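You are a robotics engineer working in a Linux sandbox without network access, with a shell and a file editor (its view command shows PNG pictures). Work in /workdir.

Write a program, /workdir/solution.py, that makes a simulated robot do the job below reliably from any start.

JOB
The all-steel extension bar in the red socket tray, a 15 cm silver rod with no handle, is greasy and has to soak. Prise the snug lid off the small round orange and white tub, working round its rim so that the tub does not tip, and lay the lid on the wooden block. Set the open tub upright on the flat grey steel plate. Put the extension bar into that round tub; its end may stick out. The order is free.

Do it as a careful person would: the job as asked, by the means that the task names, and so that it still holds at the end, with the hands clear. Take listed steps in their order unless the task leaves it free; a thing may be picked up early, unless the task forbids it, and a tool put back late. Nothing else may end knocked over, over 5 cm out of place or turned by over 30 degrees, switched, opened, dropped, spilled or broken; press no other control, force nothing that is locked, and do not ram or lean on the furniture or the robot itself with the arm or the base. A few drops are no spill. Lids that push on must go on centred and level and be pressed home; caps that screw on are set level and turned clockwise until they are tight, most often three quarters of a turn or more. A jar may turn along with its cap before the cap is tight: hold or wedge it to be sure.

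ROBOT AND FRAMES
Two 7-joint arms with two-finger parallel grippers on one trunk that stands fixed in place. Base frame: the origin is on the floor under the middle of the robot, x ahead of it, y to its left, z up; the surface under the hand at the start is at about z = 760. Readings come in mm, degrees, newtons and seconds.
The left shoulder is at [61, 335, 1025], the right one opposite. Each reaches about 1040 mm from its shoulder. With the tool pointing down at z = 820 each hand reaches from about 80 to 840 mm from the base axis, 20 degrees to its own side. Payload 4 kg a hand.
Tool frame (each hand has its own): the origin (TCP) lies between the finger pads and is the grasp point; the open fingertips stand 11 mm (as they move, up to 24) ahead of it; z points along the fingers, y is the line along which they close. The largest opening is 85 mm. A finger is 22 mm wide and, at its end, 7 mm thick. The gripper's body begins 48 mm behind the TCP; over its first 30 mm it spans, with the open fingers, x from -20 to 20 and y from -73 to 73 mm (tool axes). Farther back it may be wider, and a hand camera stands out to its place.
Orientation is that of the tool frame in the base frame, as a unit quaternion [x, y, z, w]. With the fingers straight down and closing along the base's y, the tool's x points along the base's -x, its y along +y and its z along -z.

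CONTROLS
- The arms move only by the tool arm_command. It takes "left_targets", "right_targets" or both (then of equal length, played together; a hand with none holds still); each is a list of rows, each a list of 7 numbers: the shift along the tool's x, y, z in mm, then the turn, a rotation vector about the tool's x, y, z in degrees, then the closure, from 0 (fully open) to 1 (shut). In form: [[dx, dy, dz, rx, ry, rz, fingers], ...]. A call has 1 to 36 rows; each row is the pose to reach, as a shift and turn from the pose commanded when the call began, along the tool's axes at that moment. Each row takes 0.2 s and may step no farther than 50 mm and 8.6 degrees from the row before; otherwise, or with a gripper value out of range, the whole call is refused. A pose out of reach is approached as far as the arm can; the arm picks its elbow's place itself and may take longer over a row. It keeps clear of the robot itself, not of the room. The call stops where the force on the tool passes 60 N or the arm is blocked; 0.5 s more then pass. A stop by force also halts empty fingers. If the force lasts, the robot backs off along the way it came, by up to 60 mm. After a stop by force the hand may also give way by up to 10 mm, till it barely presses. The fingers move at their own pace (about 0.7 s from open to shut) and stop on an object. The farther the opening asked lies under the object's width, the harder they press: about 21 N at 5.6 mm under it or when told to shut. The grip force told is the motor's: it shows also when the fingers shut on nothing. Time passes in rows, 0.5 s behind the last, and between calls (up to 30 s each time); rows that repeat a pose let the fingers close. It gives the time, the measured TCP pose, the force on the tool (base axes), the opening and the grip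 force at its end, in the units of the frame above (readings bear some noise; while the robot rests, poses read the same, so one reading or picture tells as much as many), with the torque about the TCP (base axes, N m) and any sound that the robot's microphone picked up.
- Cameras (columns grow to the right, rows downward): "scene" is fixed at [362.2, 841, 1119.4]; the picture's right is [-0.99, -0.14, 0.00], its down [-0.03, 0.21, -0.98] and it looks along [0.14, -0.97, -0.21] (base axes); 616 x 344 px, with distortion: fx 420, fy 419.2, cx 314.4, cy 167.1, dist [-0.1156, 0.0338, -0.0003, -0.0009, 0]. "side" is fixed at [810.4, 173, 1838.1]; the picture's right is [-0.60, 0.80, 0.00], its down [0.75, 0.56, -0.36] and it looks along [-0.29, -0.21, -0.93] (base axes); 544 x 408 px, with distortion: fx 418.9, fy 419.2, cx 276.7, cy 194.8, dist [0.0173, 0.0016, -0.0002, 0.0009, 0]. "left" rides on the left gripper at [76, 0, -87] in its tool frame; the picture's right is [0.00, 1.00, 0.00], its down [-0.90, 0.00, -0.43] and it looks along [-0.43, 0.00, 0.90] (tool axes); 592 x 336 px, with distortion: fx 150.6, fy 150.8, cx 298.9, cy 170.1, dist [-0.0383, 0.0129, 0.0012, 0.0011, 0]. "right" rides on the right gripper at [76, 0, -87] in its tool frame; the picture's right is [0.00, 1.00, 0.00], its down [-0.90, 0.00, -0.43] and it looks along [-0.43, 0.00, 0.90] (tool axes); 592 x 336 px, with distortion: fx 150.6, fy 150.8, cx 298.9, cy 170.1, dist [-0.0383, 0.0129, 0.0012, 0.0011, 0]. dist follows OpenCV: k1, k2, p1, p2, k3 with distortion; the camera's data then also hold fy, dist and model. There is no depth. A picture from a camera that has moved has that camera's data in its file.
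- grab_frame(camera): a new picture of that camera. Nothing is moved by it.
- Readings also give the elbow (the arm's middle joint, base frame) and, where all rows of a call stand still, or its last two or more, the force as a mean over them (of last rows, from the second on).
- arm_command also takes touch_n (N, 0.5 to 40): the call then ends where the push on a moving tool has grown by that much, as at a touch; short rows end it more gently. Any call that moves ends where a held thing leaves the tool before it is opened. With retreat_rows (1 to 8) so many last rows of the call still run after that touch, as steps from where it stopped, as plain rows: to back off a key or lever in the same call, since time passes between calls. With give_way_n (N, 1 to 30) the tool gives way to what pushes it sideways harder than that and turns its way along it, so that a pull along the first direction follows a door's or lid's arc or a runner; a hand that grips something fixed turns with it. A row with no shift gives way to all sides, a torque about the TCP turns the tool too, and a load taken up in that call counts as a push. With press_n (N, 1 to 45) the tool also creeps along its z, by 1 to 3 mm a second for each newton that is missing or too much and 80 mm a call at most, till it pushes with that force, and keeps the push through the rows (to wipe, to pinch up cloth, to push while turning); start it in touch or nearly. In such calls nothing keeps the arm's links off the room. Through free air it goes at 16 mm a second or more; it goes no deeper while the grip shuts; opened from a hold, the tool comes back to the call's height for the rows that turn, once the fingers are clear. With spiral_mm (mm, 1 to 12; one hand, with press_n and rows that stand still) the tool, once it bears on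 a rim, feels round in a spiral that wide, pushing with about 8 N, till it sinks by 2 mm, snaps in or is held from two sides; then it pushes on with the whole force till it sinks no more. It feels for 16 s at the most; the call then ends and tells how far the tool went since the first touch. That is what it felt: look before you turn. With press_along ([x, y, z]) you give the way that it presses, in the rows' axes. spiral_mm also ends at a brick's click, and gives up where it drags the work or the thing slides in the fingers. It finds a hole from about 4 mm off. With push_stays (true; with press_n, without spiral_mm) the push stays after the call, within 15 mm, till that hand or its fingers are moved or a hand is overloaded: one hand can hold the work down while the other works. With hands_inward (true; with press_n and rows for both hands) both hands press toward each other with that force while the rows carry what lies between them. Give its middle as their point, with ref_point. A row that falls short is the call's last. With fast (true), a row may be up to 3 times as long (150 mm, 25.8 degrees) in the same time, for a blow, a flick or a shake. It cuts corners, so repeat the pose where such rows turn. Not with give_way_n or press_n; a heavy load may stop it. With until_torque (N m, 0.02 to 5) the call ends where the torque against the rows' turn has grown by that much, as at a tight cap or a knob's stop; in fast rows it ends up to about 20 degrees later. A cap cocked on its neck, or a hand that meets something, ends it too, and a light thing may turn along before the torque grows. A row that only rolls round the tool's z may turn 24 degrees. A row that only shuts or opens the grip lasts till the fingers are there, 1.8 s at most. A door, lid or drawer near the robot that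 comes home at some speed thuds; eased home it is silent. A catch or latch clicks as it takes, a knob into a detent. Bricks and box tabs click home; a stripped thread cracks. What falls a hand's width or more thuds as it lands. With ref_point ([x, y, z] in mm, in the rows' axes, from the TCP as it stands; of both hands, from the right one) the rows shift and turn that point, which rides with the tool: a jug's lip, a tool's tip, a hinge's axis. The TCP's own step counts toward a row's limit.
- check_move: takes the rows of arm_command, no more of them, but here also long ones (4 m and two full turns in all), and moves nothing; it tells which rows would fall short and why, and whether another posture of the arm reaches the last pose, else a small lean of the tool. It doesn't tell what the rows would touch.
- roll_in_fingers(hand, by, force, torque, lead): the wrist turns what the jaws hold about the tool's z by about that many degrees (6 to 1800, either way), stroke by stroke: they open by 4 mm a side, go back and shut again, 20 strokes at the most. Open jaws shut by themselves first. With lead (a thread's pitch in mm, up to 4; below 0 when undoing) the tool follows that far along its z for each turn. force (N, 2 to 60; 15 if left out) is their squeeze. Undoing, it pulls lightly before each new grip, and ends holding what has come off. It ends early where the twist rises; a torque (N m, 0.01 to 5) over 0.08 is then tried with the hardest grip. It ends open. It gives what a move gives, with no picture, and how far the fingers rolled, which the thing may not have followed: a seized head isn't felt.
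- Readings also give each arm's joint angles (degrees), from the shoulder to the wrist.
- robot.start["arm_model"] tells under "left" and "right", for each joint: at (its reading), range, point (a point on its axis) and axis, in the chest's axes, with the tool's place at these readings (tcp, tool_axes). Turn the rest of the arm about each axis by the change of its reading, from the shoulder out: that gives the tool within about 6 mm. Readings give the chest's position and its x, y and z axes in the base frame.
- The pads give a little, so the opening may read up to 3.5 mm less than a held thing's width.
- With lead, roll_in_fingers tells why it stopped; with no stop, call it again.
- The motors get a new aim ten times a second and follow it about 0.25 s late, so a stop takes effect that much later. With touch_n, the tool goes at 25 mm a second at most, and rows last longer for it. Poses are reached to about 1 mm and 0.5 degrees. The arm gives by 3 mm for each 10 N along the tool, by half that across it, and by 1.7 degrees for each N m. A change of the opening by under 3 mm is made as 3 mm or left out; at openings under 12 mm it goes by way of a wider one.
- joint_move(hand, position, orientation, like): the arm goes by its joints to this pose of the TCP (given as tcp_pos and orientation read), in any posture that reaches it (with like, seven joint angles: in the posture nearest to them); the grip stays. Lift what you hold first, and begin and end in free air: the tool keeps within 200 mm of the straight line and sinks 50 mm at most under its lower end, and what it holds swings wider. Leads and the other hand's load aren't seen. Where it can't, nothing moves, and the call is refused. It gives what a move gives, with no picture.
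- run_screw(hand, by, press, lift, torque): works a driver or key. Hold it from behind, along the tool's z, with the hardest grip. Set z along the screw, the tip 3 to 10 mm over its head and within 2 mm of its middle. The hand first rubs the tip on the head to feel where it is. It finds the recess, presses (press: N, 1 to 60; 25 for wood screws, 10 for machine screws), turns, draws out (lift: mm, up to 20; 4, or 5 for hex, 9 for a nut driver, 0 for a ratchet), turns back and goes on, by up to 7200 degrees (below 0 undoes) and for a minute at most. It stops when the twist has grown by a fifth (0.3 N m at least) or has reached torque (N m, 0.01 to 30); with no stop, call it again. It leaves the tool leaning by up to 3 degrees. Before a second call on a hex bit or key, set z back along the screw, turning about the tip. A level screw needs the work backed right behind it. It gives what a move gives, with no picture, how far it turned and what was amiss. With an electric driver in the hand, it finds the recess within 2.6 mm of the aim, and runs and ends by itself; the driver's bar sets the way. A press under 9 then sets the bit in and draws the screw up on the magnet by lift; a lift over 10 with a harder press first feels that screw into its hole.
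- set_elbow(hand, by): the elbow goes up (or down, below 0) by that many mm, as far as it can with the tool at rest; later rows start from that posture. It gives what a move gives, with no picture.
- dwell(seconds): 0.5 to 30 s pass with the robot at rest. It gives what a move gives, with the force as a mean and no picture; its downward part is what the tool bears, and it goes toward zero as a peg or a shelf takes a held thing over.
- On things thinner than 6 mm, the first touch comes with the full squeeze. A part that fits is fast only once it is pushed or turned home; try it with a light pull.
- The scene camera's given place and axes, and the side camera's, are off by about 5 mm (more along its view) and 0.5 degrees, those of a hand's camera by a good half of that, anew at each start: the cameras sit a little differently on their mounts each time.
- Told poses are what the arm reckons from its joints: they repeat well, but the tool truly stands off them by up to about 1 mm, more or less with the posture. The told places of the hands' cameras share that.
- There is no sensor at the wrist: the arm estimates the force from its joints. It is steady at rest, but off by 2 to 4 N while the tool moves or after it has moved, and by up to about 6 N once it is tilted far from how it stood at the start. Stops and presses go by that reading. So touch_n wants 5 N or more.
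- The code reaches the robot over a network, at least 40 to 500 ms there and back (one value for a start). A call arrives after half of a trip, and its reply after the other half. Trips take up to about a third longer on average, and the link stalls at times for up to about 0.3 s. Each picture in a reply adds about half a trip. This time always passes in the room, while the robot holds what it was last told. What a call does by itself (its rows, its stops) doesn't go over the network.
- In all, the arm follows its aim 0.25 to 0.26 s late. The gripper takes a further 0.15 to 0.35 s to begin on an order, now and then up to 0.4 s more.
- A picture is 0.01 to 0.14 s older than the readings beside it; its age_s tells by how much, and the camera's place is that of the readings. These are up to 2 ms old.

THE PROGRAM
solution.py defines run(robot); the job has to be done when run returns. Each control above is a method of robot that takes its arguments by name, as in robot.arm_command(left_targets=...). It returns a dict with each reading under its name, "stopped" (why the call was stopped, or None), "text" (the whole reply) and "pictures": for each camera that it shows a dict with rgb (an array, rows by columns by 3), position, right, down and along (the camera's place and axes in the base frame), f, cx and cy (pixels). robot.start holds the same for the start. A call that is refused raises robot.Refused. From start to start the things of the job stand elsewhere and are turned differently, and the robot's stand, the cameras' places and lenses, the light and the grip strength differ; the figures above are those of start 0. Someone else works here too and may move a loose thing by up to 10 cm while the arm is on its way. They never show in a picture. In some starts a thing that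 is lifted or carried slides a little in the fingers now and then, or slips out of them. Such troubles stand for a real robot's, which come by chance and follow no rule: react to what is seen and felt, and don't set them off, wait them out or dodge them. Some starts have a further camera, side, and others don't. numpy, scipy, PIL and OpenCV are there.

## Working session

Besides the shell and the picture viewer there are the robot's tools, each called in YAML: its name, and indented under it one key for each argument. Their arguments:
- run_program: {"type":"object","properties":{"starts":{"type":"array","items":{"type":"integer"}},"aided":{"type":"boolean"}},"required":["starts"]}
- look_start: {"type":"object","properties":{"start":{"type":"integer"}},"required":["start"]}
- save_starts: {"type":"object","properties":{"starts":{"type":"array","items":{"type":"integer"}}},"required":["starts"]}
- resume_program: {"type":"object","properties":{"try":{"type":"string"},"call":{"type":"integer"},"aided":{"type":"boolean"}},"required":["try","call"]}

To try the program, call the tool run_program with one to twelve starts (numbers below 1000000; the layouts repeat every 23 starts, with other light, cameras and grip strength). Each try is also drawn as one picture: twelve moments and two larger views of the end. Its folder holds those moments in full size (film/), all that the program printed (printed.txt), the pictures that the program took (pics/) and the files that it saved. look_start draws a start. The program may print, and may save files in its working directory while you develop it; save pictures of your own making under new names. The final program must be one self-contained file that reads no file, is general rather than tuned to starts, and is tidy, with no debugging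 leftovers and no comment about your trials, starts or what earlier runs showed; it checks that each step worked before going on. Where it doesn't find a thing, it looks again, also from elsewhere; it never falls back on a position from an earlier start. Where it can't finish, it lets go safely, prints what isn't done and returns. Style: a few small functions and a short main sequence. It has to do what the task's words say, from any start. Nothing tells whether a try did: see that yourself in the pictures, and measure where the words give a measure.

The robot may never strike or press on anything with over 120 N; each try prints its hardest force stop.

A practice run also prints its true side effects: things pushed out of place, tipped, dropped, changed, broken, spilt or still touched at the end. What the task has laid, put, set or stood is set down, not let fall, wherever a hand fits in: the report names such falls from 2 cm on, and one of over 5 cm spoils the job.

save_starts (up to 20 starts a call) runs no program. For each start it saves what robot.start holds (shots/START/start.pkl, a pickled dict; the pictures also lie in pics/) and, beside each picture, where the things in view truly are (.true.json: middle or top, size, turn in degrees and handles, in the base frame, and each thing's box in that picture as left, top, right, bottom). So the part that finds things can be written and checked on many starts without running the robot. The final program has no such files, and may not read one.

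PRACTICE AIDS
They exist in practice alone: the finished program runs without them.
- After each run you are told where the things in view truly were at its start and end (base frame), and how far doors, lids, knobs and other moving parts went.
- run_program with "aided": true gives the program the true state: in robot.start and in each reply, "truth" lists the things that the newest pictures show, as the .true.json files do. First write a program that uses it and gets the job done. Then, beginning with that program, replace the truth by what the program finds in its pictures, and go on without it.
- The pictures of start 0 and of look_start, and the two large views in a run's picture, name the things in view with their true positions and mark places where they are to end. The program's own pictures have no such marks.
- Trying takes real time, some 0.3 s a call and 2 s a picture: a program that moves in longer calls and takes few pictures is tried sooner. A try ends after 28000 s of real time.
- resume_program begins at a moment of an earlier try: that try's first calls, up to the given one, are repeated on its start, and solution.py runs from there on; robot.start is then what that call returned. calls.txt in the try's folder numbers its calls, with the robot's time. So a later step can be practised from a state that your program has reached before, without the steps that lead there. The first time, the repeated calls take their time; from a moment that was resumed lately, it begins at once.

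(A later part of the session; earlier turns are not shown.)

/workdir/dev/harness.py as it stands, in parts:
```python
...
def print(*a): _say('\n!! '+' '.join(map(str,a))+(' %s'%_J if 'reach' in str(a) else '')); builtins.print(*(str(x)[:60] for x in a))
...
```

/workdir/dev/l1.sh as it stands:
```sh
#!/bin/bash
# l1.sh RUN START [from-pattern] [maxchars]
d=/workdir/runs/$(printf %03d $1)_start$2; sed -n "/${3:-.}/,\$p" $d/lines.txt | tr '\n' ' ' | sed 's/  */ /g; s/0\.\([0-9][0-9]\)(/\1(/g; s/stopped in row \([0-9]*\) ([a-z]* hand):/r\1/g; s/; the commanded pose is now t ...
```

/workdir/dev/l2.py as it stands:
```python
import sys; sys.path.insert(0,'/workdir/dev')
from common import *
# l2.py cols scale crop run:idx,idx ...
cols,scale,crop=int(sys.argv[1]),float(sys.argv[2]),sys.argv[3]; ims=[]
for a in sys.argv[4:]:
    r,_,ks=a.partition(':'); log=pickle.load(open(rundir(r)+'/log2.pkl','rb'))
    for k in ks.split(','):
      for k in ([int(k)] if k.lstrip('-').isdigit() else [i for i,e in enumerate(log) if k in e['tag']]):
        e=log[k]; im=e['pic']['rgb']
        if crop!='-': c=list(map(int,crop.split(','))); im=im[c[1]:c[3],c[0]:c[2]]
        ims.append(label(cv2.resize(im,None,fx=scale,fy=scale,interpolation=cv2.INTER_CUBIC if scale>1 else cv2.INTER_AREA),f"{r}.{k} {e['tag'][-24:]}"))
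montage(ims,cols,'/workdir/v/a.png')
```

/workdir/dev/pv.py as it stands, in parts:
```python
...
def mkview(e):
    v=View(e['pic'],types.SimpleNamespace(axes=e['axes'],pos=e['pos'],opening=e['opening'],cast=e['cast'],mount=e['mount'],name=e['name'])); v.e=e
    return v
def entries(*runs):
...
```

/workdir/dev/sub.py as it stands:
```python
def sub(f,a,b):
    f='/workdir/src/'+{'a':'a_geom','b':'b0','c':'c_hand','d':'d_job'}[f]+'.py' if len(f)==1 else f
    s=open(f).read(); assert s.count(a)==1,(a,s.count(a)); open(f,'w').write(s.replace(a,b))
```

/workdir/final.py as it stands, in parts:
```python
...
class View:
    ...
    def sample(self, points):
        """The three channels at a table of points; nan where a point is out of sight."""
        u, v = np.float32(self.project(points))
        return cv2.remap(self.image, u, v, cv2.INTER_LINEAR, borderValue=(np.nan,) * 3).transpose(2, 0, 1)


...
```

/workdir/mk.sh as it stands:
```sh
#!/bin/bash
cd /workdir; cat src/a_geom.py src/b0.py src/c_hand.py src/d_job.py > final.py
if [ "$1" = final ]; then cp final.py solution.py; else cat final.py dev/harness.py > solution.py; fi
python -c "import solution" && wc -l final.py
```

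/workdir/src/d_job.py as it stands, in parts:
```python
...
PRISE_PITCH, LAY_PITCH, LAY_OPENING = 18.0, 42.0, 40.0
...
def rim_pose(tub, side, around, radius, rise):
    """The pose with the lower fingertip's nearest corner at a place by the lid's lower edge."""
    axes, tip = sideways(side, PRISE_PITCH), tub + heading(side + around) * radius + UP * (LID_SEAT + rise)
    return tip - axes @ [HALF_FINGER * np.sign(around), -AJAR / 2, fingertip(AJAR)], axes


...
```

run_program:
  starts: [4,28,34,49,71,46,26,10]
  aided: true

```text
start 4: the program ran to its end; ended at 255 s after 146 calls; force stops 0; side effects: none; picture: runs/027_start4/film.png
truly, at the start (base frame, mm): lid middle [522.0, 221.0, 848.0], turned -130.0 degrees; oak bench block middle [671.0, 373.0, 790.0], turned -132.0 degrees; hand cleaner tub middle [522.0, 221.0, 805.0], turned -130.0 degrees; surface plate middle [415.0, 69.0, 777.0], turned 136.0 degrees; extension bar middle [785.0, -191.0, 773.0], turned 135.0 degrees
truly, at the end (base frame, mm): lid middle [676.0, 375.0, 825.0], turned -37.0 degrees; oak bench block middle [671.0, 373.0, 790.0], turned -132.0 degrees; hand cleaner tub middle [418.0, 65.0, 839.0], turned -129.0 degrees; surface plate middle [415.0, 69.0, 777.0], turned 136.0 degrees; extension bar middle [404.0, 85.0, 863.0], turned 120.0 degrees
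Done.

start 28: the program ran to its end; ended at 270 s after 150 calls; force stops 0; side effects: none; picture: runs/027_start28/film.png
truly, at the start (base frame, mm): lid middle [624.0, 148.0, 848.0], turned 67.0 degrees; oak bench block middle [727.0, 346.0, 790.0], turned -28.0 degrees; hand cleaner tub middle [624.0, 148.0, 805.0], turned 67.0 degrees; surface plate middle [344.0, -66.0, 777.0], turned -134.0 degrees; extension bar middle [749.0, -297.0, 773.0], turned 135.0 degrees
truly, at the end (base frame, mm): lid middle [731.0, 344.0, 825.0], turned 96.0 degrees; oak bench block middle [727.0, 346.0, 790.0], turned -28.0 degrees; hand cleaner tub middle [340.0, -61.0, 839.0], turned 69.0 degrees; surface plate middle [344.0, -66.0, 777.0], turned -134.0 degrees; extension bar middle [323.0, -42.0, 862.0], turned 121.0 degrees
Done.

start 34: the program ran to its end; ended at 239 s after 150 calls; force stops 0; side effects: none; picture: runs/027_start34/film.png
truly, at the start (base frame, mm): lid middle [462.0, 74.0, 848.0], turned 42.0 degrees; oak bench block middle [689.0, 361.0, 790.0], turned 118.0 degrees; hand cleaner tub middle [462.0, 74.0, 805.0], turned 42.0 degrees; surface plate middle [351.0, -119.0, 777.0], turned 135.0 degrees; extension bar middle [714.0, -262.0, 773.0], turned 135.0 degrees; drive socket middle [592.0, -172.0, 786.0], turned 45.0 degrees; drive socket middle [588.0, -218.0, 786.0], turned 45.0 degrees; drive socket middle [583.0, -265.0, 786.0], turned 45.0 degrees; drive socket middle [655.0, -235.0, 785.0], turned 45.0 degrees; drive socket middle [651.0, -282.0, 785.0], turned 45.0 degrees; drive socket middle [647.0, -329.0, 784.0], turned 45.0 degrees; socket tray middle [700.0, -247.0,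 782.0], turned 45.0 degrees
truly, at the end (base frame, mm): lid middle [689.0, 363.0, 825.0], turned 94.0 degrees; oak bench block middle [689.0, 361.0, 790.0], turned 118.0 degrees; hand cleaner tub middle [354.0, -118.0, 839.0], turned 41.0 degrees; surface plate middle [351.0, -119.0, 777.0], turned 135.0 degrees; extension bar middle [340.0, -95.0, 864.0], turned 120.0 degrees
Done.

start 49: the program ran to its end; ended at 255 s after 138 calls; force stops 0; side effects: none; picture: runs/027_start49/film.png
truly, at the start (base frame, mm): lid middle [610.0, 249.0, 848.0], turned -146.0 degrees; oak bench block middle [704.0, 399.0, 790.0], turned 52.0 degrees; hand cleaner tub middle [610.0, 249.0, 805.0], turned -146.0 degrees; surface plate middle [335.0, -6.0, 777.0], turned -11.0 degrees; extension bar middle [749.0, -226.0, 773.0], turned 135.0 degrees
truly, at the end (base frame, mm): lid middle [705.0, 399.0, 825.0], turned -36.0 degrees; oak bench block middle [704.0, 399.0, 790.0], turned 52.0 degrees; hand cleaner tub middle [333.0, -6.0, 839.0], turned -148.0 degrees; surface plate middle [335.0, -6.0, 777.0], turned -11.0 degrees; extension bar middle [319.0, 15.0, 863.0], turned 120.0 degrees
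Done.

start 71: the program ran to its end; ended at 226 s after 142 calls; force stops 0; side effects: none; picture: runs/027_start71/film.png
truly, at the start (base frame, mm): lid middle [304.0, -48.0, 848.0], turned 106.0 degrees; oak bench block middle [320.0, 288.0, 790.0], turned 27.0 degrees; hand cleaner tub middle [304.0, -48.0, 805.0], turned 106.0 degrees; surface plate middle [333.0, -267.0, 777.0], turned -86.0 degrees; extension bar middle [790.0, -130.0, 773.0], turned 180.0 degrees; castor wheel middle [610.0, 220.0, 816.0], turned 89.0 degrees; grey tub middle [760.0, 220.0, 840.0], turned 90.0 degrees
truly, at the end (base frame, mm): lid middle [323.0, 292.0, 825.0], turned 87.0 degrees; oak bench block middle [320.0, 288.0, 790.0], turned 28.0 degrees; hand cleaner tub middle [335.0, -269.0, 839.0], turned 108.0 degrees; surface plate middle [333.0, -267.0, 777.0], turned -87.0 degrees; extension bar middle [322.0, -246.0, 863.0], turned 120.0 degrees
Done.

start 46: the program ran to its end; ended at 333 s after 165 calls; force stops 0; side effects: none; picture: runs/027_start46/film.png
truly, at the start (base frame, mm): lid middle [497.0, 119.0, 848.0], turned -132.0 degrees; oak bench block middle [675.0, 235.0, 790.0], turned 32.0 degrees; hand cleaner tub middle [497.0, 119.0, 805.0], turned -132.0 degrees; surface plate middle [360.0, -59.0, 777.0], turned -104.0 degrees; extension bar middle [749.0, -226.0, 773.0], turned 135.0 degrees; drive socket middle [627.0, -137.0, 786.0], turned 45.0 degrees; drive socket middle [623.0, -183.0, 786.0], turned 45.0 degrees; drive socket middle [619.0, -230.0, 786.0], turned 45.0 degrees; drive socket middle [691.0, -200.0, 785.0], turned 45.0 degrees; drive socket middle [687.0, -247.0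, 785.0], turned 45.0 degrees; drive socket middle [682.0, -294.0, 784.0], turned 45.0 degrees
truly, at the end (base frame, mm): lid middle [689.0, 240.0, 825.0], turned -43.0 degrees; oak bench block middle [675.0, 235.0, 790.0], turned 32.0 degrees; hand cleaner tub middle [360.0, -60.0, 839.0], turned -130.0 degrees; surface plate middle [360.0, -59.0, 777.0], turned -104.0 degrees; extension bar middle [343.0, -37.0, 864.0], turned 121.0 degrees
Setback: the right hand was stopped (stopped in row 7 (right hand): t
Done.

start 26: the program ran to its end; ended at 269 s after 139 calls; force stops 0; side effects: none; picture: runs/027_start26/film.png
truly, at the start (base frame, mm): lid middle [610.0, 249.0, 848.0], turned -146.0 degrees; oak bench block middle [704.0, 399.0, 790.0], turned 52.0 degrees; hand cleaner tub middle [610.0, 249.0, 805.0], turned -146.0 degrees; surface plate middle [335.0, -6.0, 777.0], turned -11.0 degrees; extension bar middle [749.0, -226.0, 773.0], turned 135.0 degrees; drive socket middle [627.0, -137.0, 786.0], turned 45.0 degrees; drive socket middle [623.0, -183.0, 786.0], turned 45.0 degrees; drive socket middle [619.0, -230.0, 786.0], turned 45.0 degrees
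truly, at the end (base frame, mm): lid middle [700.0, 399.0, 825.0], turned -37.0 degrees; oak bench block middle [704.0, 399.0, 790.0], turned 52.0 degrees; hand cleaner tub middle [334.0, -7.0, 839.0], turned -148.0 degrees; surface plate middle [335.0, -6.0, 777.0], turned -11.0 degrees; extension bar middle [320.0, 15.0, 863.0], turned 119.0 degrees
Done.

start 10: the program ran to its end; ended at 231 s after 144 calls; force stops 0; side effects: none; picture: runs/027_start10/film.png
truly, at the start (base frame, mm): lid middle [561.0, 149.0, 848.0], turned -175.0 degrees; oak bench block middle [738.0, 238.0, 790.0], turned 134.0 degrees; hand cleaner tub middle [561.0, 149.0, 805.0], turned -175.0 degrees; surface plate middle [423.0, -26.0, 777.0], turned -32.0 degrees; extension bar middle [785.0, -262.0, 773.0], turned 135.0 degrees; drive socket middle [663.0, -172.0, 786.0], turned 45.0 degrees; drive socket middle [658.0, -219.0, 786.0], turned 45.0 degrees; drive socket middle [654.0, -265.0, 786.0], turned 45.0 degrees; drive socket middle [726.0, -236.0, 785.0], turned 45.0 degrees; drive socket middle [722.0, -282.0, 785.0], turned 45.0 degrees
truly, at the end (base frame, mm): lid middle [738.0, 241.0, 825.0], turned -156.0 degrees; oak bench block middle [738.0, 238.0, 790.0], turned 134.0 degrees; hand cleaner tub middle [422.0, -27.0, 839.0], turned -171.0 degrees; surface plate middle [423.0, -26.0, 777.0], turned -32.0 degrees; extension bar middle [409.0, -7.0, 862.0], turned 120.0 degrees
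Done.
```

```bash
cd /workdir && grep -h park runs/027_*/short.txt | cut -d' ' -f3- | sort | uniq -c | sort -rn | head -12; grep -vh park runs/027_*/short.txt | cut -c1-150 | head; for s in 4 28 34 46 10 71; do grep -h "lay_lid\|set_tub" runs/027_start$s/lines.txt | cut -c1-260; done; dev/l1.sh 27 46 pick_bar 800
```

```text
      7 right [-24, 12, 0, 74, 0, 92, 115]
      5 right [-26, 12, -1, 74, 0, 92, 114]
      5 right [-25, 12, 0, 74, 0, 92, 114]
      3 left [-26, 12, -2, 74, 0, 92, 114]
      3 left [-24, 12, 0, 74, 0, 92, 115]
      3 left [-24, 12, 0, 74, 0, 92, 114]
      3 left [-23, 12, 1, 74, 0, 92, 115]
      2 right [-24, 12, 1, 74, 0, 92, 115]
      2 right [-23, 12, 1, 74, 0, 92, 115]
      2 left [-26, 12, -1, 74, 0, 92, 114]
      2 left [-25, 12, -1, 74, 0, 92, 114]
      1 right [-27, 12, -2, 74, 0, 92, 114]
88 [32, 67, 82, 36, -70, 103, -175] left hand would fall short: row 3, 4 (row 3: joint 6, 7 at its end (1 is at the shoulder); short by 33.0 mm and 0.
85 [60, 48, 67, 76, -44, 82, -175] left hand would fall short: row 3, 4 (row 3: joint 6, 7 at its end (1 is at the shoulder); short by 89.0 mm and 0.0
120 [5, 72, -4, 2, 3, 92, 174] right hand would fall short: row 3 (row 3: joint 4 at its end (1 is at the shoulder); short by 20.0 mm and 12.0 degrees
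121 [5, 72, -4, 2, 3, 92, 174] right hand would fall short: row 2, 3, 4, 5, 6, 7, 8, 9, 10, 11, 12, 13 (row 2: joint 4, 7 at its end (1 is at the shou
44 [-24, 12, 0, 74, 0, 92, 114] right hand would fall short: row 13, 14, 15 (row 13: joint 7 at its end (1 is at the shoulder); short by 18.0 mm and 7
81 [89, 70, 108, 87, -70, 108, -175] left hand would fall short: row 2, 3, 4 (row 2: joint 6, 7 at its end (1 is at the shoulder); short by 101.0 mm a
82 [89, 70, 108, 87, -70, 108, -175] left hand would fall short: row 2, 3, 4 (row 2: joint 6, 7 at its end (1 is at the shoulder); short by 81.0 mm an
<lay_lid #76 143s> {lid 726,394,897 t44} block14:0.92(-1,0) {lid 689,381,863 t43} block15:0.84(0,1) {lid 676,375,825 t0} lid16:0.77(0,1^60) 
<set_tub #99 178s> {tub 493,170,874 t5} plate21:0.68(2,-1) {tub 420,62,874 t5} plate22:0.26(-49,-100) {tub 418,65,840 t2} [stop#106 stopped in row 24 (left hand): the force on the tool changed] 
<lay_lid #75 142s> {lid 762,304,902 t43} block14:0.92(-1,1) {lid 740,331,863 t43} block15:0.85(-1,1) {lid 731,344,825 t0} lid16:0.79(0,0^60) 
<set_tub #100 188s> {tub 441,19,873 t8} plate21:0.77(-1,1) {tub 337,-60,872 t8} plate22:0.35(-56,-78) {tub 342,-62,840 t2} [stop#107 stopped in row 24 (left hand): the force on the tool changed] 
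<lay_lid #72 120s> {lid 727,319,900 t44} block14:0.90(0,2) {lid 701,351,865 t44} block15:0.82(1,0) {lid 689,363,825 t0} lid16:0.80(-1,0^60) 
<set_tub #98 165s> {tub 420,-8,880 t5} plate21:0.66(-1,1) {tub 354,-121,880 t5} plate22:0.33(-20,-88) {tub 353,-118,840 t2} [stop#105 stopped in row 24 (left hand): the force on the tool changed] 
<lay_lid #74 153s> {lid 624,173,957 t42} {lid 734,248,894 t45} {lid 737,248,892 t45} block14:0.93(0,0) {lid 701,242,861 t40} block15:0.83(2,1) {lid 689,240,825 t0} lid16:0.82(0,0^60) 
<set_tub #98 201s> {tub 442,40,879 t5} plate21:0.75(0,0) {tub 362,-62,879 t5} plate22:0.31(-96,37) {tub 361,-61,840 t2} 
<lay_lid #74 124s> {lid 767,191,900 t44} block14:0.92(-1,1) {lid 746,226,865 t44} block15:0.90(-1,1) {lid 738,241,825 t0} lid16:0.77(0,0^60) 
<set_tub #97 162s> {tub 504,73,881 t5} plate21:0.77(-1,-2) {tub 424,-30,881 t5} plate22:0.31(-36,-47) {tub 423,-28,840 t2} 
<lay_lid #67 108s> {lid 293,241,902 t44} block14:0.90(-1,1) {lid 315,276,866 t44} block15:0.80(-1,0) {lid 323,292,825 t0} lid16:0.79(0,1^60) 
<set_tub #95 155s> {tub 320,-139,880 t4} plate21:0.73(0,0) {tub 339,-271,880 t5} plate22:0.30(-54,-57) {tub 334,-267,840 t2} 
<pick_bar #119 250s> bar27:74(3,-4) bar28:80(9,-11) {bar 771,-248,773 t0} overhang 41 {bar 765,-248,773 t11} [stop#130 r7 the held thing left the tool;] !! Setback: the right hand was stopped (r7 the held thing left the tool) <bar_to_tub #132 272s> tub30:92(-2,-1^34) bar32:76(2,-4) <pick_bar #139 283s> bar33:76(2,-4) bar34:78(10,-12) overhang 73 {bar 764,-249,842 t12} overhang 73 op 10.6 [5, 65, -12, 31, 10, 83, 123] <dip_bar #151 302s> {bar 430,-134,948 t13} tub37:90(-2,-1^34) {bar 344,-38,971 t57} {bar 344,-38,865 t57} [stop#157 r24 the force on the tool change] <bar_to_tub #159 321s> tub38:90(-1,-2^34) !! Done. calls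 165 checks 33 
```

```bash
cd /workdir && cat > /tmp/e.py <<'EOF'
import sys; sys.path.insert(0,'dev')
from sub import sub
sub('d','LID_IN_HAND = np.array([0.0, -2.0, 61.0])','LID_IN_HAND = np.array([0.0, -2.0, 51.0])')
sub('d','(50, 18), (38, 22))]','(50, 18), (27, 22))]')
sub('d','rim_pose(tub, side, 0, 38, 55)','rim_pose(tub, side, 0, 27, 55)')
sub('d','for more in (26, 14, 2)]','for more in (20, 11, 2)]')
sub('d','np.linspace(LAY_PITCH + 2, 10.5, 4)','np.linspace(LAY_PITCH + 2, 13.8, 4)')
sub('d','out * (40 - short)]','out * (48 - short)]')
EOF
python /tmp/e.py && ./mk.sh
```

```text
848 final.py
```

run_program:
  starts: [46,4,28,34,2,50,51,52,54,55,56,57]
  aided: true

```text
start 46: the program ran to its end; ended at 305 s after 149 calls; force stops 0; side effects: none; picture: runs/028_start46/film.png
truly, at the start (base frame, mm): lid middle [497.0, 119.0, 848.0], turned -132.0 degrees; oak bench block middle [675.0, 235.0, 790.0], turned 32.0 degrees; hand cleaner tub middle [497.0, 119.0, 805.0], turned -132.0 degrees; surface plate middle [360.0, -59.0, 777.0], turned -104.0 degrees; extension bar middle [749.0, -226.0, 773.0], turned 135.0 degrees; drive socket middle [627.0, -137.0, 786.0], turned 45.0 degrees; drive socket middle [623.0, -183.0, 786.0], turned 45.0 degrees; drive socket middle [619.0, -230.0, 786.0], turned 45.0 degrees; drive socket middle [691.0, -200.0, 785.0], turned 45.0 degrees; drive socket middle [687.0, -247.0, 785.0], turned 45.0 degrees; drive socket middle [682.0, -294.0, 784.0], turned 45.0 degrees
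truly, at the end (base frame, mm): lid middle [712.0, 236.0, 824.0], turned -43.0 degrees; oak bench block middle [675.0, 235.0, 790.0], turned 32.0 degrees; hand cleaner tub middle [360.0, -61.0, 839.0], turned -133.0 degrees; surface plate middle [360.0, -59.0, 777.0], turned -104.0 degrees; extension bar middle [343.0, -41.0, 863.0], turned 120.0 degrees
Done.

start 4: the program ran to its end; ended at 450 s after 312 calls; force stops 0; side effects: none; picture: runs/028_start4/film.png
truly, at the start (base frame, mm): lid middle [522.0, 221.0, 848.0], turned -130.0 degrees; oak bench block middle [671.0, 373.0, 790.0], turned -132.0 degrees; hand cleaner tub middle [522.0, 221.0, 805.0], turned -130.0 degrees; surface plate middle [415.0, 69.0, 777.0], turned 136.0 degrees; extension bar middle [785.0, -191.0, 773.0], turned 135.0 degrees
truly, at the end (base frame, mm): lid middle [671.0, 370.0, 825.0], turned -37.0 degrees; oak bench block middle [671.0, 373.0, 790.0], turned -132.0 degrees; hand cleaner tub middle [416.0, 68.0, 839.0], turned -132.0 degrees; surface plate middle [415.0, 69.0, 777.0], turned 136.0 degrees; extension bar middle [401.0, 95.0, 865.0], turned 117.0 degrees
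Setback: the left hand was stopped (stopped in row 8 (left hand): the
Setback: the right hand was stopped (stopped in row 6 (right hand): t
Setback: the bar is not to be found
Setback: the bar is not to be found
Done.

start 28: the program ran to its end; ended at 317 s after 187 calls; force stops 0; side effects: none; picture: runs/028_start28/film.png
truly, at the start (base frame, mm): lid middle [624.0, 148.0, 848.0], turned 67.0 degrees; oak bench block middle [727.0, 346.0, 790.0], turned -28.0 degrees; hand cleaner tub middle [624.0, 148.0, 805.0], turned 67.0 degrees; surface plate middle [344.0, -66.0, 777.0], turned -134.0 degrees; extension bar middle [749.0, -297.0, 773.0], turned 135.0 degrees
truly, at the end (base frame, mm): lid middle [731.0, 344.0, 825.0], turned 97.0 degrees; oak bench block middle [727.0, 346.0, 790.0], turned -28.0 degrees; hand cleaner tub middle [342.0, -63.0, 839.0], turned 62.0 degrees; surface plate middle [344.0, -66.0, 777.0], turned -134.0 degrees; extension bar middle [327.0, -41.0, 864.0], turned 120.0 degrees
Setback: the left hand was stopped (stopped in row 11 (left hand): th
Setback: the left hand was stopped (stopped in row 8 (left hand): the
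Done.

start 34: the program ran to its end; ended at 315 s after 211 calls; force stops 0; side effects: none; picture: runs/028_start34/film.png
truly, at the start (base frame, mm): lid middle [462.0, 74.0, 848.0], turned 42.0 degrees; oak bench block middle [689.0, 361.0, 790.0], turned 118.0 degrees; hand cleaner tub middle [462.0, 74.0, 805.0], turned 42.0 degrees; surface plate middle [351.0, -119.0, 777.0], turned 135.0 degrees; extension bar middle [714.0, -262.0, 773.0], turned 135.0 degrees; drive socket middle [592.0, -172.0, 786.0], turned 45.0 degrees; drive socket middle [588.0, -218.0, 786.0], turned 45.0 degrees; drive socket middle [583.0, -265.0, 786.0], turned 45.0 degrees; drive socket middle [655.0, -235.0, 785.0], turned 45.0 degrees; drive socket middle [651.0, -282.0, 785.0], turned 45.0 degrees; drive socket middle [647.0, -329.0, 784.0], turned 45.0 degrees; socket tray middle [700.0, -247.0, 782.0], turned 45.0 degrees
truly, at the end (base frame, mm): lid middle [688.0, 363.0, 825.0], turned 95.0 degrees; oak bench block middle [689.0, 361.0, 790.0], turned 118.0 degrees; hand cleaner tub middle [350.0, -119.0, 839.0], turned 19.0 degrees; surface plate middle [350.0, -120.0, 777.0], turned 135.0 degrees; extension bar middle [335.0, -100.0, 862.0], turned 122.0 degrees
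Setback: the left hand was stopped (stopped in row 5 (left hand): the
Setback: the right hand was stopped (stopped in row 5 (right hand): t
Done.

start 2: the program ran to its end; ended at 404 s after 252 calls; force stops 0; side effects: none; picture: runs/028_start2/film.png
truly, at the start (base frame, mm): lid middle [304.0, -48.0, 848.0], turned 106.0 degrees; oak bench block middle [320.0, 288.0, 790.0], turned 28.0 degrees; hand cleaner tub middle [304.0, -48.0, 805.0], turned 106.0 degrees; surface plate middle [333.0, -267.0, 777.0], turned -86.0 degrees; extension bar middle [790.0, -130.0, 773.0], turned -180.0 degrees; castor wheel middle [610.0, 220.0, 816.0], turned 89.0 degrees; drive socket middle [640.0, -153.0, 786.0], turned 90.0 degrees; grey tub middle [760.0, 220.0, 840.0], turned 90.0 degrees
truly, at the end (base frame, mm): lid middle [319.0, 290.0, 825.0], turned 88.0 degrees; oak bench block middle [320.0, 288.0, 790.0], turned 28.0 degrees; hand cleaner tub middle [334.0, -269.0, 839.0], turned 110.0 degrees; surface plate middle [333.0, -267.0, 777.0], turned -86.0 degrees; extension bar middle [322.0, -247.0, 863.0], turned 120.0 degrees
Setback: the left hand was stopped (out of reach)
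Setback: the tub has moved
Setback: the plate does not bear the tub
Setback: the left hand was stopped (out of reach)
Setback: the left hand was stopped (out of reach)
Done.

start 50: the program ran to its end; ended at 364 s after 190 calls; force stops 0; side effects: none; picture: runs/028_start50/film.png
truly, at the start (base frame, mm): lid middle [522.0, 221.0, 848.0], turned -130.0 degrees; oak bench block middle [671.0, 373.0, 790.0], turned -132.0 degrees; hand cleaner tub middle [522.0, 221.0, 805.0], turned -130.0 degrees; surface plate middle [415.0, 69.0, 777.0], turned 136.0 degrees; extension bar middle [785.0, -191.0, 773.0], turned 135.0 degrees; drive socket middle [663.0, -101.0, 786.0], turned 45.0 degrees
truly, at the end (base frame, mm): lid middle [669.0, 370.0, 825.0], turned -37.0 degrees; oak bench block middle [671.0, 373.0, 790.0], turned -132.0 degrees; hand cleaner tub middle [418.0, 64.0, 839.0], turned -127.0 degrees; surface plate middle [415.0, 69.0, 777.0], turned 136.0 degrees; extension bar middle [405.0, 83.0, 862.0], turned 119.0 degrees
Setback: the tub has moved
Done.

start 51: the program ran to its end; ended at 329 s after 165 calls; force stops 0; side effects: none; picture: runs/028_start51/film.png
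truly, at the start (base frame, mm): lid middle [624.0, 148.0, 848.0], turned 67.0 degrees; oak bench block middle [727.0, 346.0, 790.0], turned -28.0 degrees; hand cleaner tub middle [624.0, 148.0, 805.0], turned 67.0 degrees; surface plate middle [344.0, -66.0, 777.0], turned -134.0 degrees; extension bar middle [749.0, -297.0, 773.0], turned 135.0 degrees; drive socket middle [627.0, -207.0, 786.0], turned 45.0 degrees; drive socket middle [623.0, -254.0, 786.0], turned 45.0 degrees; drive socket middle [619.0, -301.0, 786.0], turned 45.0 degrees; drive socket middle [691.0, -271.0, 785.0], turned 45.0 degrees; drive socket middle [687.0, -318.0, 785.0], turned 45.0 degrees
truly, at the end (base frame, mm): lid middle [725.0, 350.0, 825.0], turned 96.0 degrees; oak bench block middle [727.0, 346.0, 790.0], turned -28.0 degrees; hand cleaner tub middle [342.0, -63.0, 839.0], turned 67.0 degrees; surface plate middle [344.0, -66.0, 777.0], turned -134.0 degrees; extension bar middle [335.0, -56.0, 856.0], turned -59.0 degrees
Setback: the bar has moved
Done.

start 52: the program ran to its end; ended at 261 s after 155 calls; force stops 0; side effects: none; picture: runs/028_start52/film.png
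truly, at the start (base frame, mm): lid middle [520.0, 147.0, 848.0], turned 62.0 degrees; oak bench block middle [682.0, 254.0, 790.0], turned -23.0 degrees; hand cleaner tub middle [520.0, 147.0, 805.0], turned 62.0 degrees; surface plate middle [359.0, 52.0, 777.0], turned -134.0 degrees; extension bar middle [785.0, -191.0, 773.0], turned 135.0 degrees; drive socket middle [658.0, -148.0, 786.0], turned 45.0 degrees; drive socket middle [654.0, -195.0, 786.0], turned 45.0 degrees; drive socket middle [663.0, -101.0, 786.0], turned 45.0 degrees; drive socket middle [726.0, -165.0, 785.0], turned 45.0 degrees; drive socket middle [722.0, -212.0, 785.0], turned 45.0 degrees; drive socket middle [718.0, -258.0, 784.0], turned 45.0 degrees
truly, at the end (base frame, mm): lid middle [689.0, 250.0, 825.0], turned 82.0 degrees; oak bench block middle [682.0, 254.0, 790.0], turned -23.0 degrees; hand cleaner tub middle [358.0, 52.0, 839.0], turned 60.0 degrees; surface plate middle [359.0, 52.0, 777.0], turned -134.0 degrees; extension bar middle [346.0, 73.0, 863.0], turned 120.0 degrees
Done.

start 54: the program ran to its end; ended at 258 s after 149 calls; force stops 0; side effects: none; picture: runs/028_start54/film.png
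truly, at the start (base frame, mm): lid middle [534.0, 131.0, 848.0], turned 67.0 degrees; oak bench block middle [665.0, 348.0, 790.0], turned -6.0 degrees; hand cleaner tub middle [534.0, 131.0, 805.0], turned 67.0 degrees; surface plate middle [352.0, 20.0, 777.0], turned -145.0 degrees; extension bar middle [785.0, -191.0, 773.0], turned 135.0 degrees; drive socket middle [658.0, -148.0, 786.0], turned 45.0 degrees; drive socket middle [663.0, -101.0, 786.0], turned 45.0 degrees; drive socket middle [654.0, -194.0, 786.0], turned 45.0 degrees; drive socket middle [726.0, -165.0, 785.0], turned 45.0 degrees; drive socket middle [722.0, -211.0, 785.0], turned 45.0 degrees
truly, at the end (base frame, mm): lid middle [664.0, 349.0, 825.0], turned 117.0 degrees; oak bench block middle [665.0, 348.0, 790.0], turned -6.0 degrees; hand cleaner tub middle [350.0, 20.0, 839.0], turned 64.0 degrees; surface plate middle [352.0, 20.0, 777.0], turned -145.0 degrees; extension bar middle [337.0, 43.0, 864.0], turned 120.0 degrees
Done.

start 55: the program ran to its end; ended at 753 s after 563 calls; force stops 0; side effects: filler tub tipped; picture: runs/028_start55/film.png
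truly, at the start (base frame, mm): lid middle [545.0, 200.0, 848.0], turned 155.0 degrees; oak bench block middle [692.0, 302.0, 790.0], turned -24.0 degrees; hand cleaner tub middle [545.0, 200.0, 805.0], turned 155.0 degrees; surface plate middle [344.0, 1.0, 777.0], turned -173.0 degrees; extension bar middle [749.0, -226.0, 773.0], turned 135.0 degrees; drive socket middle [627.0, -137.0, 786.0], turned 45.0 degrees; drive socket middle [623.0, -183.0, 786.0], turned 45.0 degrees; drive socket middle [619.0, -230.0, 786.0], turned 45.0 degrees; drive socket middle [691.0, -200.0, 785.0], turned 45.0 degrees; drive socket middle [687.0, -247.0, 785.0], turned 45.0 degrees; drive socket middle [682.0, -294.0, 784.0], turned 45.0 degrees
truly, at the end (base frame, mm): lid middle [691.0, 303.0, 825.0], turned 176.0 degrees; oak bench block middle [692.0, 302.0, 790.0], turned -24.0 degrees; hand cleaner tub middle [393.0, -480.0, 52.0], turned -51.0 degrees; surface plate middle [344.0, 1.0, 777.0], turned -173.0 degrees; extension bar middle [749.0, -226.0, 773.0], turned 135.0 degrees
Setback: the tub has moved
Setback: the tub is not to be found
Setback: the tub is not to be found
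Setback: the tub is not to be found
Setback: the tub is not to be found
Setback: the tub is not to be found
Setback: the tub is not to be found
Setback: the tub is not to be found
Not done: the tub on the plate, the bar in the tub

start 56: the program ran to its end; ended at 268 s after 145 calls; force stops 0; side effects: none; picture: runs/028_start56/film.png
truly, at the start (base frame, mm): lid middle [561.0, 149.0, 848.0], turned -175.0 degrees; oak bench block middle [738.0, 238.0, 790.0], turned 134.0 degrees; hand cleaner tub middle [561.0, 149.0, 805.0], turned -175.0 degrees; surface plate middle [423.0, -26.0, 777.0], turned -32.0 degrees; extension bar middle [785.0, -262.0, 773.0], turned 135.0 degrees; drive socket middle [663.0, -172.0, 786.0], turned 45.0 degrees; drive socket middle [658.0, -219.0, 786.0], turned 45.0 degrees; drive socket middle [654.0, -265.0, 786.0], turned 45.0 degrees
truly, at the end (base frame, mm): lid middle [739.0, 239.0, 825.0], turned -147.0 degrees; oak bench block middle [738.0, 238.0, 790.0], turned 134.0 degrees; hand cleaner tub middle [424.0, -27.0, 839.0], turned -172.0 degrees; surface plate middle [423.0, -26.0, 777.0], turned -32.0 degrees; extension bar middle [409.0, -6.0, 863.0], turned 120.0 degrees
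Done.

start 57: the program ran to its end; ended at 273 s after 149 calls; force stops 0; side effects: none; picture: runs/028_start57/film.png
truly, at the start (base frame, mm): lid middle [462.0, 73.0, 848.0], turned 42.0 degrees; oak bench block middle [690.0, 361.0, 790.0], turned 118.0 degrees; hand cleaner tub middle [462.0, 73.0, 805.0], turned 42.0 degrees; surface plate middle [351.0, -119.0, 777.0], turned 135.0 degrees; extension bar middle [714.0, -262.0, 773.0], turned 135.0 degrees; drive socket middle [592.0, -172.0, 786.0], turned 45.0 degrees; drive socket middle [588.0, -219.0, 786.0], turned 45.0 degrees; drive socket middle [583.0, -265.0, 786.0], turned 45.0 degrees; drive socket middle [655.0, -236.0, 785.0], turned 45.0 degrees; drive socket middle [651.0, -282.0, 785.0], turned 45.0 degrees; drive socket middle [647.0, -329.0, 784.0], turned 45.0 degrees; socket tray middle [700.0, -248.0, 782.0], turned 45.0 degrees
truly, at the end (base frame, mm): lid middle [687.0, 365.0, 825.0], turned 94.0 degrees; oak bench block middle [690.0, 361.0, 790.0], turned 118.0 degrees; hand cleaner tub middle [349.0, -116.0, 839.0], turned 46.0 degrees; surface plate middle [351.0, -119.0, 777.0], turned 135.0 degrees; extension bar middle [333.0, -97.0, 863.0], turned 122.0 degrees
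Done.
```

```bash
cd /workdir && dev/l1.sh 28 55 lay_lid 900; echo; dev/l1.sh 28 46 pinch_lid 420; echo; dev/l1.sh 28 2 grip_wall 2300; echo; dev/l1.sh 28 34 grip_wall 1500
```

```text
<lay_lid #171 307s> {lid 719,269,894 t44} block24:92(-2,1) {lid 701,292,865 t44} block25:84(-1,1) {lid 691,303,825 t0} lid26:79(0,0^60) <tub_to_plate #180 326s> tub27:95(0,-1^0) plate28:72(1,0) <grip_wall #186 333s> tub29:92(0,-1^0) tub30:77(0,-2^0) {tub 540,204,820 t5} op 4.8 [22, 31, 14, 101, -10, 48, 116] <set_tub #197 352s> {tub 432,96,881 t5} plate31:75(1,0) {tub 341,2,880 t5} plate32:45(-91,-12) {tub 249,-9,881 t5} plate33:36(-103,-84) {tub 252,-12,841 t3} [stop#207 r24 the force on the tool changed] {tub 243,-11,835 t9} {tub 350,-379,59 t78} [heard thud] <tub_to_plate #209 370s> {tub 393,-480,52 t86} tub34:32(-82,484^34) tub36:45(226,785^0) tub37:41(259,798^0) tub38:39(259,799^0) tub39:39(259,799^0) tub41:41(234,764^0) tub42:40(259,799^0) tub43:43(343,763^0) tub44:45(337,766^0) tub46:40(215,811^34) tub47:44(260,799^0) tub48:40(259,799^0) tub49:40(259,799^0) !! Setback: the tub is 

<pinch_lid #67 132s> {lid 496,119,863 t16} {lid 496,109,890 t20} op 9.1 [-22, 51, -8, 105, -64, 74, 64] <lay_lid #74 152s> {lid 620,163,944 t42} {lid 738,237,880 t43} block14:93(0,0) {lid 716,238,857 t34} block15:73(1,1) {lid 712,236,824 t8} lid16:82(-2,1^60) lid17:84(-1,0^60) <tub_to_plate #88 184s> tub18:94(0,-1^0) plate19:66(-1,0) <grip_wall #94 193s> tub20:91(-1,0^0) tub21:74(-1,0^0) {tub 498,116,820 t5} op 4.9 [

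<grip_wall #88 162s> tub19:92(0,1^0) tub20:77(-1,1^0) {tub 308,-50,821 t5} op 5.2 [86, 45, 55, 93, -40, 63, 100] <set_tub #96 172s> {tub 320,-140,879 t5} plate21:73(-1,0) {tub 334,-266,869 t4} !! Setback: the left hand was stopped (out of reach) {'left': [67, 69, 48, 13, -45, 102, 62], 'right': [-25, 12, -1, 74, 0, 92, 114]} {tub 308,-53,836 t6} {tub 307,-53,806 t2} <tub_to_plate #106 191s> tub22:94(0,0^0) plate23:67(-1,1) <grip_wall #112 197s> {tub 346,-107,805 t0} {tub 349,-112,805 t0} tub24:69(-7,10^0) tub24:94(0,1^0) !! Setback: the tub has moved <tub_to_plate #117 204s> tub25:95(0,0^0) plate26:68(-1,1) <grip_wall #123 210s> tub27:93(0,0^0) tub28:77(-1,0^0) {tub 354,-114,821 t5} op 5.2 [77, 51, 46, 74, -37, 70, 91] <set_tub #131 221s> {tub 352,-139,881 t5} plate29:76(-1,0) {tub 336,-267,877 t4} plate30:32(-55,-57) {tub 334,-266,842 t5} !! Setback: the plate does not bear the tub {tub 352,-114,831 t5} {tub 351,-113,806 t2} <tub_to_plate #143 244s> tub31:95(-1,0^0) plate32:68(-1,1) <grip_wall #149 250s> tub33:92(-1,0^0) tub34:78(-1,0^0) {tub 354,-116,820 t5} op 5.2 [75, 50, 43, 74, -34, 68, 89] <set_tub #157 261s> {tub 351,-141,878 t5} plate35:75(-1,0) {tub 335,-267,868 t4} !! Setback: the left hand was stopped (out of reach) {'left': [67, 68, 40, 15, -37, 100, 62], 'right': [-25, 12, -1, 74, 0, 92, 114]} {tub 355,-117,838 t6} {tub 354,-117,806 t2} <tub_to_plate #167 278s> tub36:95(0,0^0) plate37:68(-1,1) <grip_wall #173 284s> tub38:93(0,1^0) tub39:78(-1,0^0) {tub 357,-119,821 t5} op 5.2 [74, 49, 40, 73, -32, 67, 87] <set_tub #181 295s> {tub 354,-140,880 t5} plate40:75(-1,1) {tub 335,-266,871 t4} !! Setback: the left hand was stopped (out of reach) {'left': [67, 68, 37, 14, -34, 100, 62], 'right': [-25, 12, -1, 74, 0, 92, 114]} {tub 357,-121,837 t6} {tub 357,-122,808 t5}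 {tub 355,-121,805 t0} <tub_to_plate #191 310s> tub41:95(0,0^0) plate42:67(-1,1) <grip_wall #197 317s> tub43:94(0,0^0) tub44:77(-1,0^0) {tub 359,-123,820 t5} op 4.8 [73, 49, 38, 71, -30, 68, 85] <set_tub #205 328s> {tub 356,-141,880 t5} plate45:76(-1,0) {tub 338,-271,877 t5} plate46:31(-57,-57) {tub 334,-267,840 t2} <tub_to_plate #214 344s> tub47:95(0,0^34) <bar_to_tub #217 346s> tub48:95(-1,1^34) bar50:82(3,2) <pick_bar #226 362s> bar51:79(4,3) bar52:83(7,2) {bar 790,-129,773 t3} overhang 75

<grip_wall #103 176s> tub19:92(-2,1^0) tub20:76(-2,1^0) {tub 464,69,821 t6} op 3.5 [29, 39, -9, 86, 7, 55, 109] <set_tub #113 194s> {tub 419,-8,879 t5} plate21:66(-1,1) {tub 443,-53,805 t0} [stop#118 r5 the held thing left the tool; ] !! Setback: the left hand was stopped (r5 the held thing left the tool) <tub_to_plate #119 199s> tub22:74(-6,0^34) tub23:94(-2,0^0) tub24:94(-2,0^0) plate25:66(0,2) <grip_wall #131 207s> tub26:92(-1,1^0) tub27:75(0,0^0) {tub 439,-51,807 t3} op 4.8 [44, 35, -2, 93, 1, 51, 71] <set_tub #139 217s> {tub 434,-48,861 t12} plate28:62(0,1) {tub 344,-114,862 t11} plate29:36(-43,-57) {tub 351,-120,839 t1} [stop#146 r22 the force on the tool changed] <tub_to_plate #148 231s> tub30:91(-3,0^34) <bar_to_tub #151 233s> tub31:90(-3,0^34) bar33:72(2,-3) bar34:81(-1,1) <pick_bar #165 253s> bar35:85(-1,0) bar36:82(0,0) overhang 71 {bar 712,-262,773 t11} [stop#176 r5 the held thing left the tool;] !! Setback: the right hand was stopped (r5 the held thing left the tool) <bar_to_tub #178 269s> tub38:90(-3,0^34) bar40:82(-1,1) <pick_bar #185 277s> bar41:79(0,0) bar42:79(3,-2) overhang 71 {bar 712,-262,845 t13} overhang 71 op 10.8 [8, 55, 3, 52, -3, 72, 130] <dip_bar #197 290s> {bar 414,-187,951 t13} tub45:86(-3,1^34) {bar 335,-99,973 t53} {bar 336,-100,862 t53} [stop#203 r24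 the force on the tool change] <bar_to_tub #205 306s> tub46:89(-3,0^34) !! Done. calls 211 checks 44 
```

```bash
cd /workdir && dev/l1.sh 28 4 pick_bar 1500; echo;  dev/l1.sh 28 51 pick_bar 700; echo; dev/l1.sh 28 28 grip_wall 700
```

```text
<pick_bar #140 234s> bar32:73(4,-1) bar33:82(10,-8) overhang 73 {bar 785,-189,844 t1} overhang 73 op 11.2 [12, 67, -14, 27, 22, 81, 115] <dip_bar #152 247s> {bar 740,-128,772 t81} [stop#154 r6 the held thing left the tool;] !! Setback: the right hand was stopped (r6 the held thing left the tool) <bar_to_tub #155 250s> tub36:93(-1,0^34) bar38:82(1,-1) bar39:79(-1,-3) <pick_bar #165 260s> bar40:81(1,-3) bar41:78(4,-7) {bar 740,-128,772 t78} overhang 73 {bar 741,-126,841 t77} overhang 71 op 10.8 [15, 68, -14, 23, 13, 88, 105] <dip_bar #177 274s> {bar 480,5,947 t77} tub44:87(-1,0^34) {bar 401,94,971 t84} {bar 402,94,865 t84} [stop#183 r24 the force on the tool change] <bar_to_tub #185 290s> tub45:92(-1,0^34) bar47:47(459,-284) bar48:48(462,-272) bar49:47(462,-273) bar51:45(463,-280) bar52:46(452,-278) bar53:48(462,-272) bar54:47(453,-279) bar56:51(404,-216) bar57:48(459,-284) bar58:47(453,-278) bar59:48(463,-272) bar61:42(462,-282) bar62:47(462,-272) bar63:47(453,-279) bar64:48(462,-272) !! Setback: the bar is not to be found <bar_to_tub #243 355s> tub65:92(-1,0^34) bar67:48(459,-283) bar68:47(463,-272) bar69:46(453,-279) bar71:44(462,-279) bar72:47(453,-278) bar73:47(462,-272) bar74:47(462,-273) bar76:44(447,-255) bar77:48(463,-274) bar78:47(462,-272) bar79:47(466,-271) bar81:43(461,-282) bar82:47(453,-278) bar83:47(462,-272) bar84:47(462,-272) !! Setback: the bar is not to be found <bar_to_tub #304 435s> tub85:92(-1,0^34) !! Done. calls 312 checks 80 

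<pick_bar #119 243s> bar27:77(2,0) {bar 813,-323,773 t0} bar28:28(-80,17) bar28:69(-48,100) !! Setback: the bar has moved <bar_to_tub #127 257s> tub29:94(-2,0^34) bar31:83(3,-1) bar32:83(3,0) <pick_bar #137 271s> bar33:86(4,-2) bar34:59(12,-8) overhang 67 {bar 811,-320,833 t1} overhang 65 op 17.9 [6, 73, 25, 17, -10, 75, -42] <dip_bar #150 294s> {bar 579,-285,910 t22} {bar 437,-161,963 t20} tub37:94(-2,1^34) {bar 322,-37,968 t52} {bar 328,-50,872 t30} [stop#157 r24 the force on the tool change] {bar 335,-56,856 t45} <bar_to_tub #159 317s> tub38:90(-2,0^34) !! Done. calls 165 checks 35 

<grip_wall #91 176s> tub19:93(0,-1^0) tub20:75(1,-1^0) {tub 618,151,820 t5} op 4.8 [39, 45, 40, 82, -30, 63, 126] <set_tub #100 194s> {tub 416,82,805 t0} [stop#102 r11 the held thing left the tool;] !! Setback: the left hand was stopped (r11 the held thing left the tool) <tub_to_plate #103 198s> tub21:95(-2,-1^0) tub22:94(-2,-2^0) plate23:75(0,2) <grip_wall #112 206s> tub24:92(-1,0^0) tub25:73(-2,0^0) {tub 415,79,805 t0} {tub 417,76,820 t6} op 4.1 [58, 36, 33, 96, -24, 53, 133] <set_tub #120 217s> {tub 406,45,869 t12} plate26:80(-1,0) {tub 373,-52,839 t0} [stop#125 r8 the held thing left the tool; ] !! Setback: the left hand was stopped (r8 the held thing left the tool) <tub_to_plate #126 22
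```

```bash
cd /workdir && dev/l1.sh 28 55 flank 620; python dev/l2.py 3 1.15 150,0,450,300 28_4:46,66 28_51:33,35,36,37; cat > dev/t13.py <<'EOF'
import sys; sys.path.insert(0,'/workdir/dev')
from pv import *
out=[]
for n,e in entries(22,26,27,28):
    if 'lay_lid' in e['tag'] and e['T']['lid']['centre'][2]>875 and e['name']=='left':
        t=e['T']['lid']; loc=e['axes'].T@(t['centre']-e['pos'])
        if not n.startswith('28') and abs(loc[2]-62)<4 and loc[1]>-5: continue
        v=mkview(e); r,g,b=(np.log(e['pic']['rgb']+12.)-e['cast']).transpose(2,0,1); m=v.image.copy(); v.image=np.float32(np.dstack([g,r-g,g-b]))
        z=np.arange(-10,60,2.); P=np.stack([-40+0*z,0*z,z],-1)[None]
        l,red,yel=v.sample(e['pos']+P@e['axes'].T)[:,0]; v.image=m; nan=np.isnan(v.sample(e['pos']+P@e['axes'].T)[0,0])
        print('%-9s'%n,'z%5.1f y%5.1f'%(loc[2],loc[1]),''.join(str(int(np.clip(q*5,0,9))) for q in red+yel),''.join(str(int(np.clip(q*10,0,9))) for q in red),nan.sum())
EOF
python dev/t13.py
```

```text
<flank #37 60s> lid12:84(1,2^83) side 110 [-53, 61, -26, 108, -57, 56, 66] room[-60, 70] <prise #49 80s> {lid 544,202,851 t2} [heard pop] lid13:68(-1,7^83) lid13:68(-1,7^83) !! Setback: the tub has moved lid14:94(0,-1^83) <calibrate #76 127s> lid15:87(1,-1^83) lid16:81(1,2^83) lid17:90(0,-1^83) lid18:93(0,-1^83) lid19:90(0,0^83) lid20:93(0,0^83) cal err [-0.2 -0.3] L[-1.4 3.7 2.8] R[-5. -0.3 9.3] block21:94(0,0) <flank #103 180s> lid22:87(1,0^83) side 110 [-53, 60, -27, 109, -56, 56, 65] room[-60, 70] <prise #115 198s> {lid 544,203,852 t5} {lid 544,203,849 t0} lid23:73(0,3^83) <pinch_lid #164 288s> {lid 545,202,8
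22_46.14  z 68.2 y -2.6 00000000000000000000234566789875444 00000000000000000001234455556665544 16
26_28.14  z 60.2 y-10.8 11111122222222334556776543321122344 11111222222222334455555554322233455 17
26_34.14  z 61.6 y-12.7 00000000000000000123456665432111122 00000000000000001234445555432111134 15
26_4.14   z 61.7 y-19.0 00000000000000012222222222111223445 00000000000000122333333332222234455 14
27_4.14   z 66.1 y -2.6 00000000000000001223333221111111111 00000000000000001233443322111112222 14
27_46.14  z 72.4 y -2.5 00000000000000000000134556655443322 00000000000000000000234455555544433 16
28_2.14   z 51.2 y -0.3 00000000001345565445456567788999999 00000000002345555556667677777666666 16
28_28.14  z 57.6 y -1.3 11110011122212356789998764443333344 11111111122223445556666665444444555 18
28_34.14  z 50.8 y -1.7 00000000001245689887543333334455777 00000001012344555665544434445555666 15
28_4.14   z 51.2 y -1.3 00000000233332111111111233446899999 00000001234433211122222344455666776 15
28_46.14  z 76.1 y -1.5 00000000000000000000000123456789999 00000000000000000000000134445556666 16
28_50.23  z 51.2 y -1.0 00000000122222110000001112234456677 00000000123333211111111122344555666 16
28_51.14  z 49.2 y -1.7 11111123345789896433332233334566788 11111123345566666544444444445676777 15
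28_52.16  z 60.5 y -1.8 03776555555655457999998764322111121 27999999999997556666666665322223233 15
28_54.14  z 50.2 y -2.6 44555444433456898864433322333456677 88999888843455566655444444455667777 15
28_55.24  z 50.0 y -2.4 00000001246899976443322222234566777 11111111345666665555332233445677766 35
28_56.14  z 52.1 y -2.7 34444344423456789875444333333456677 78887789733445555665544444445566666 14
28_57.14  z 50.8 y -1.0 00000000002457999976443322223445566 00001110113455566655544433444566666 14
```

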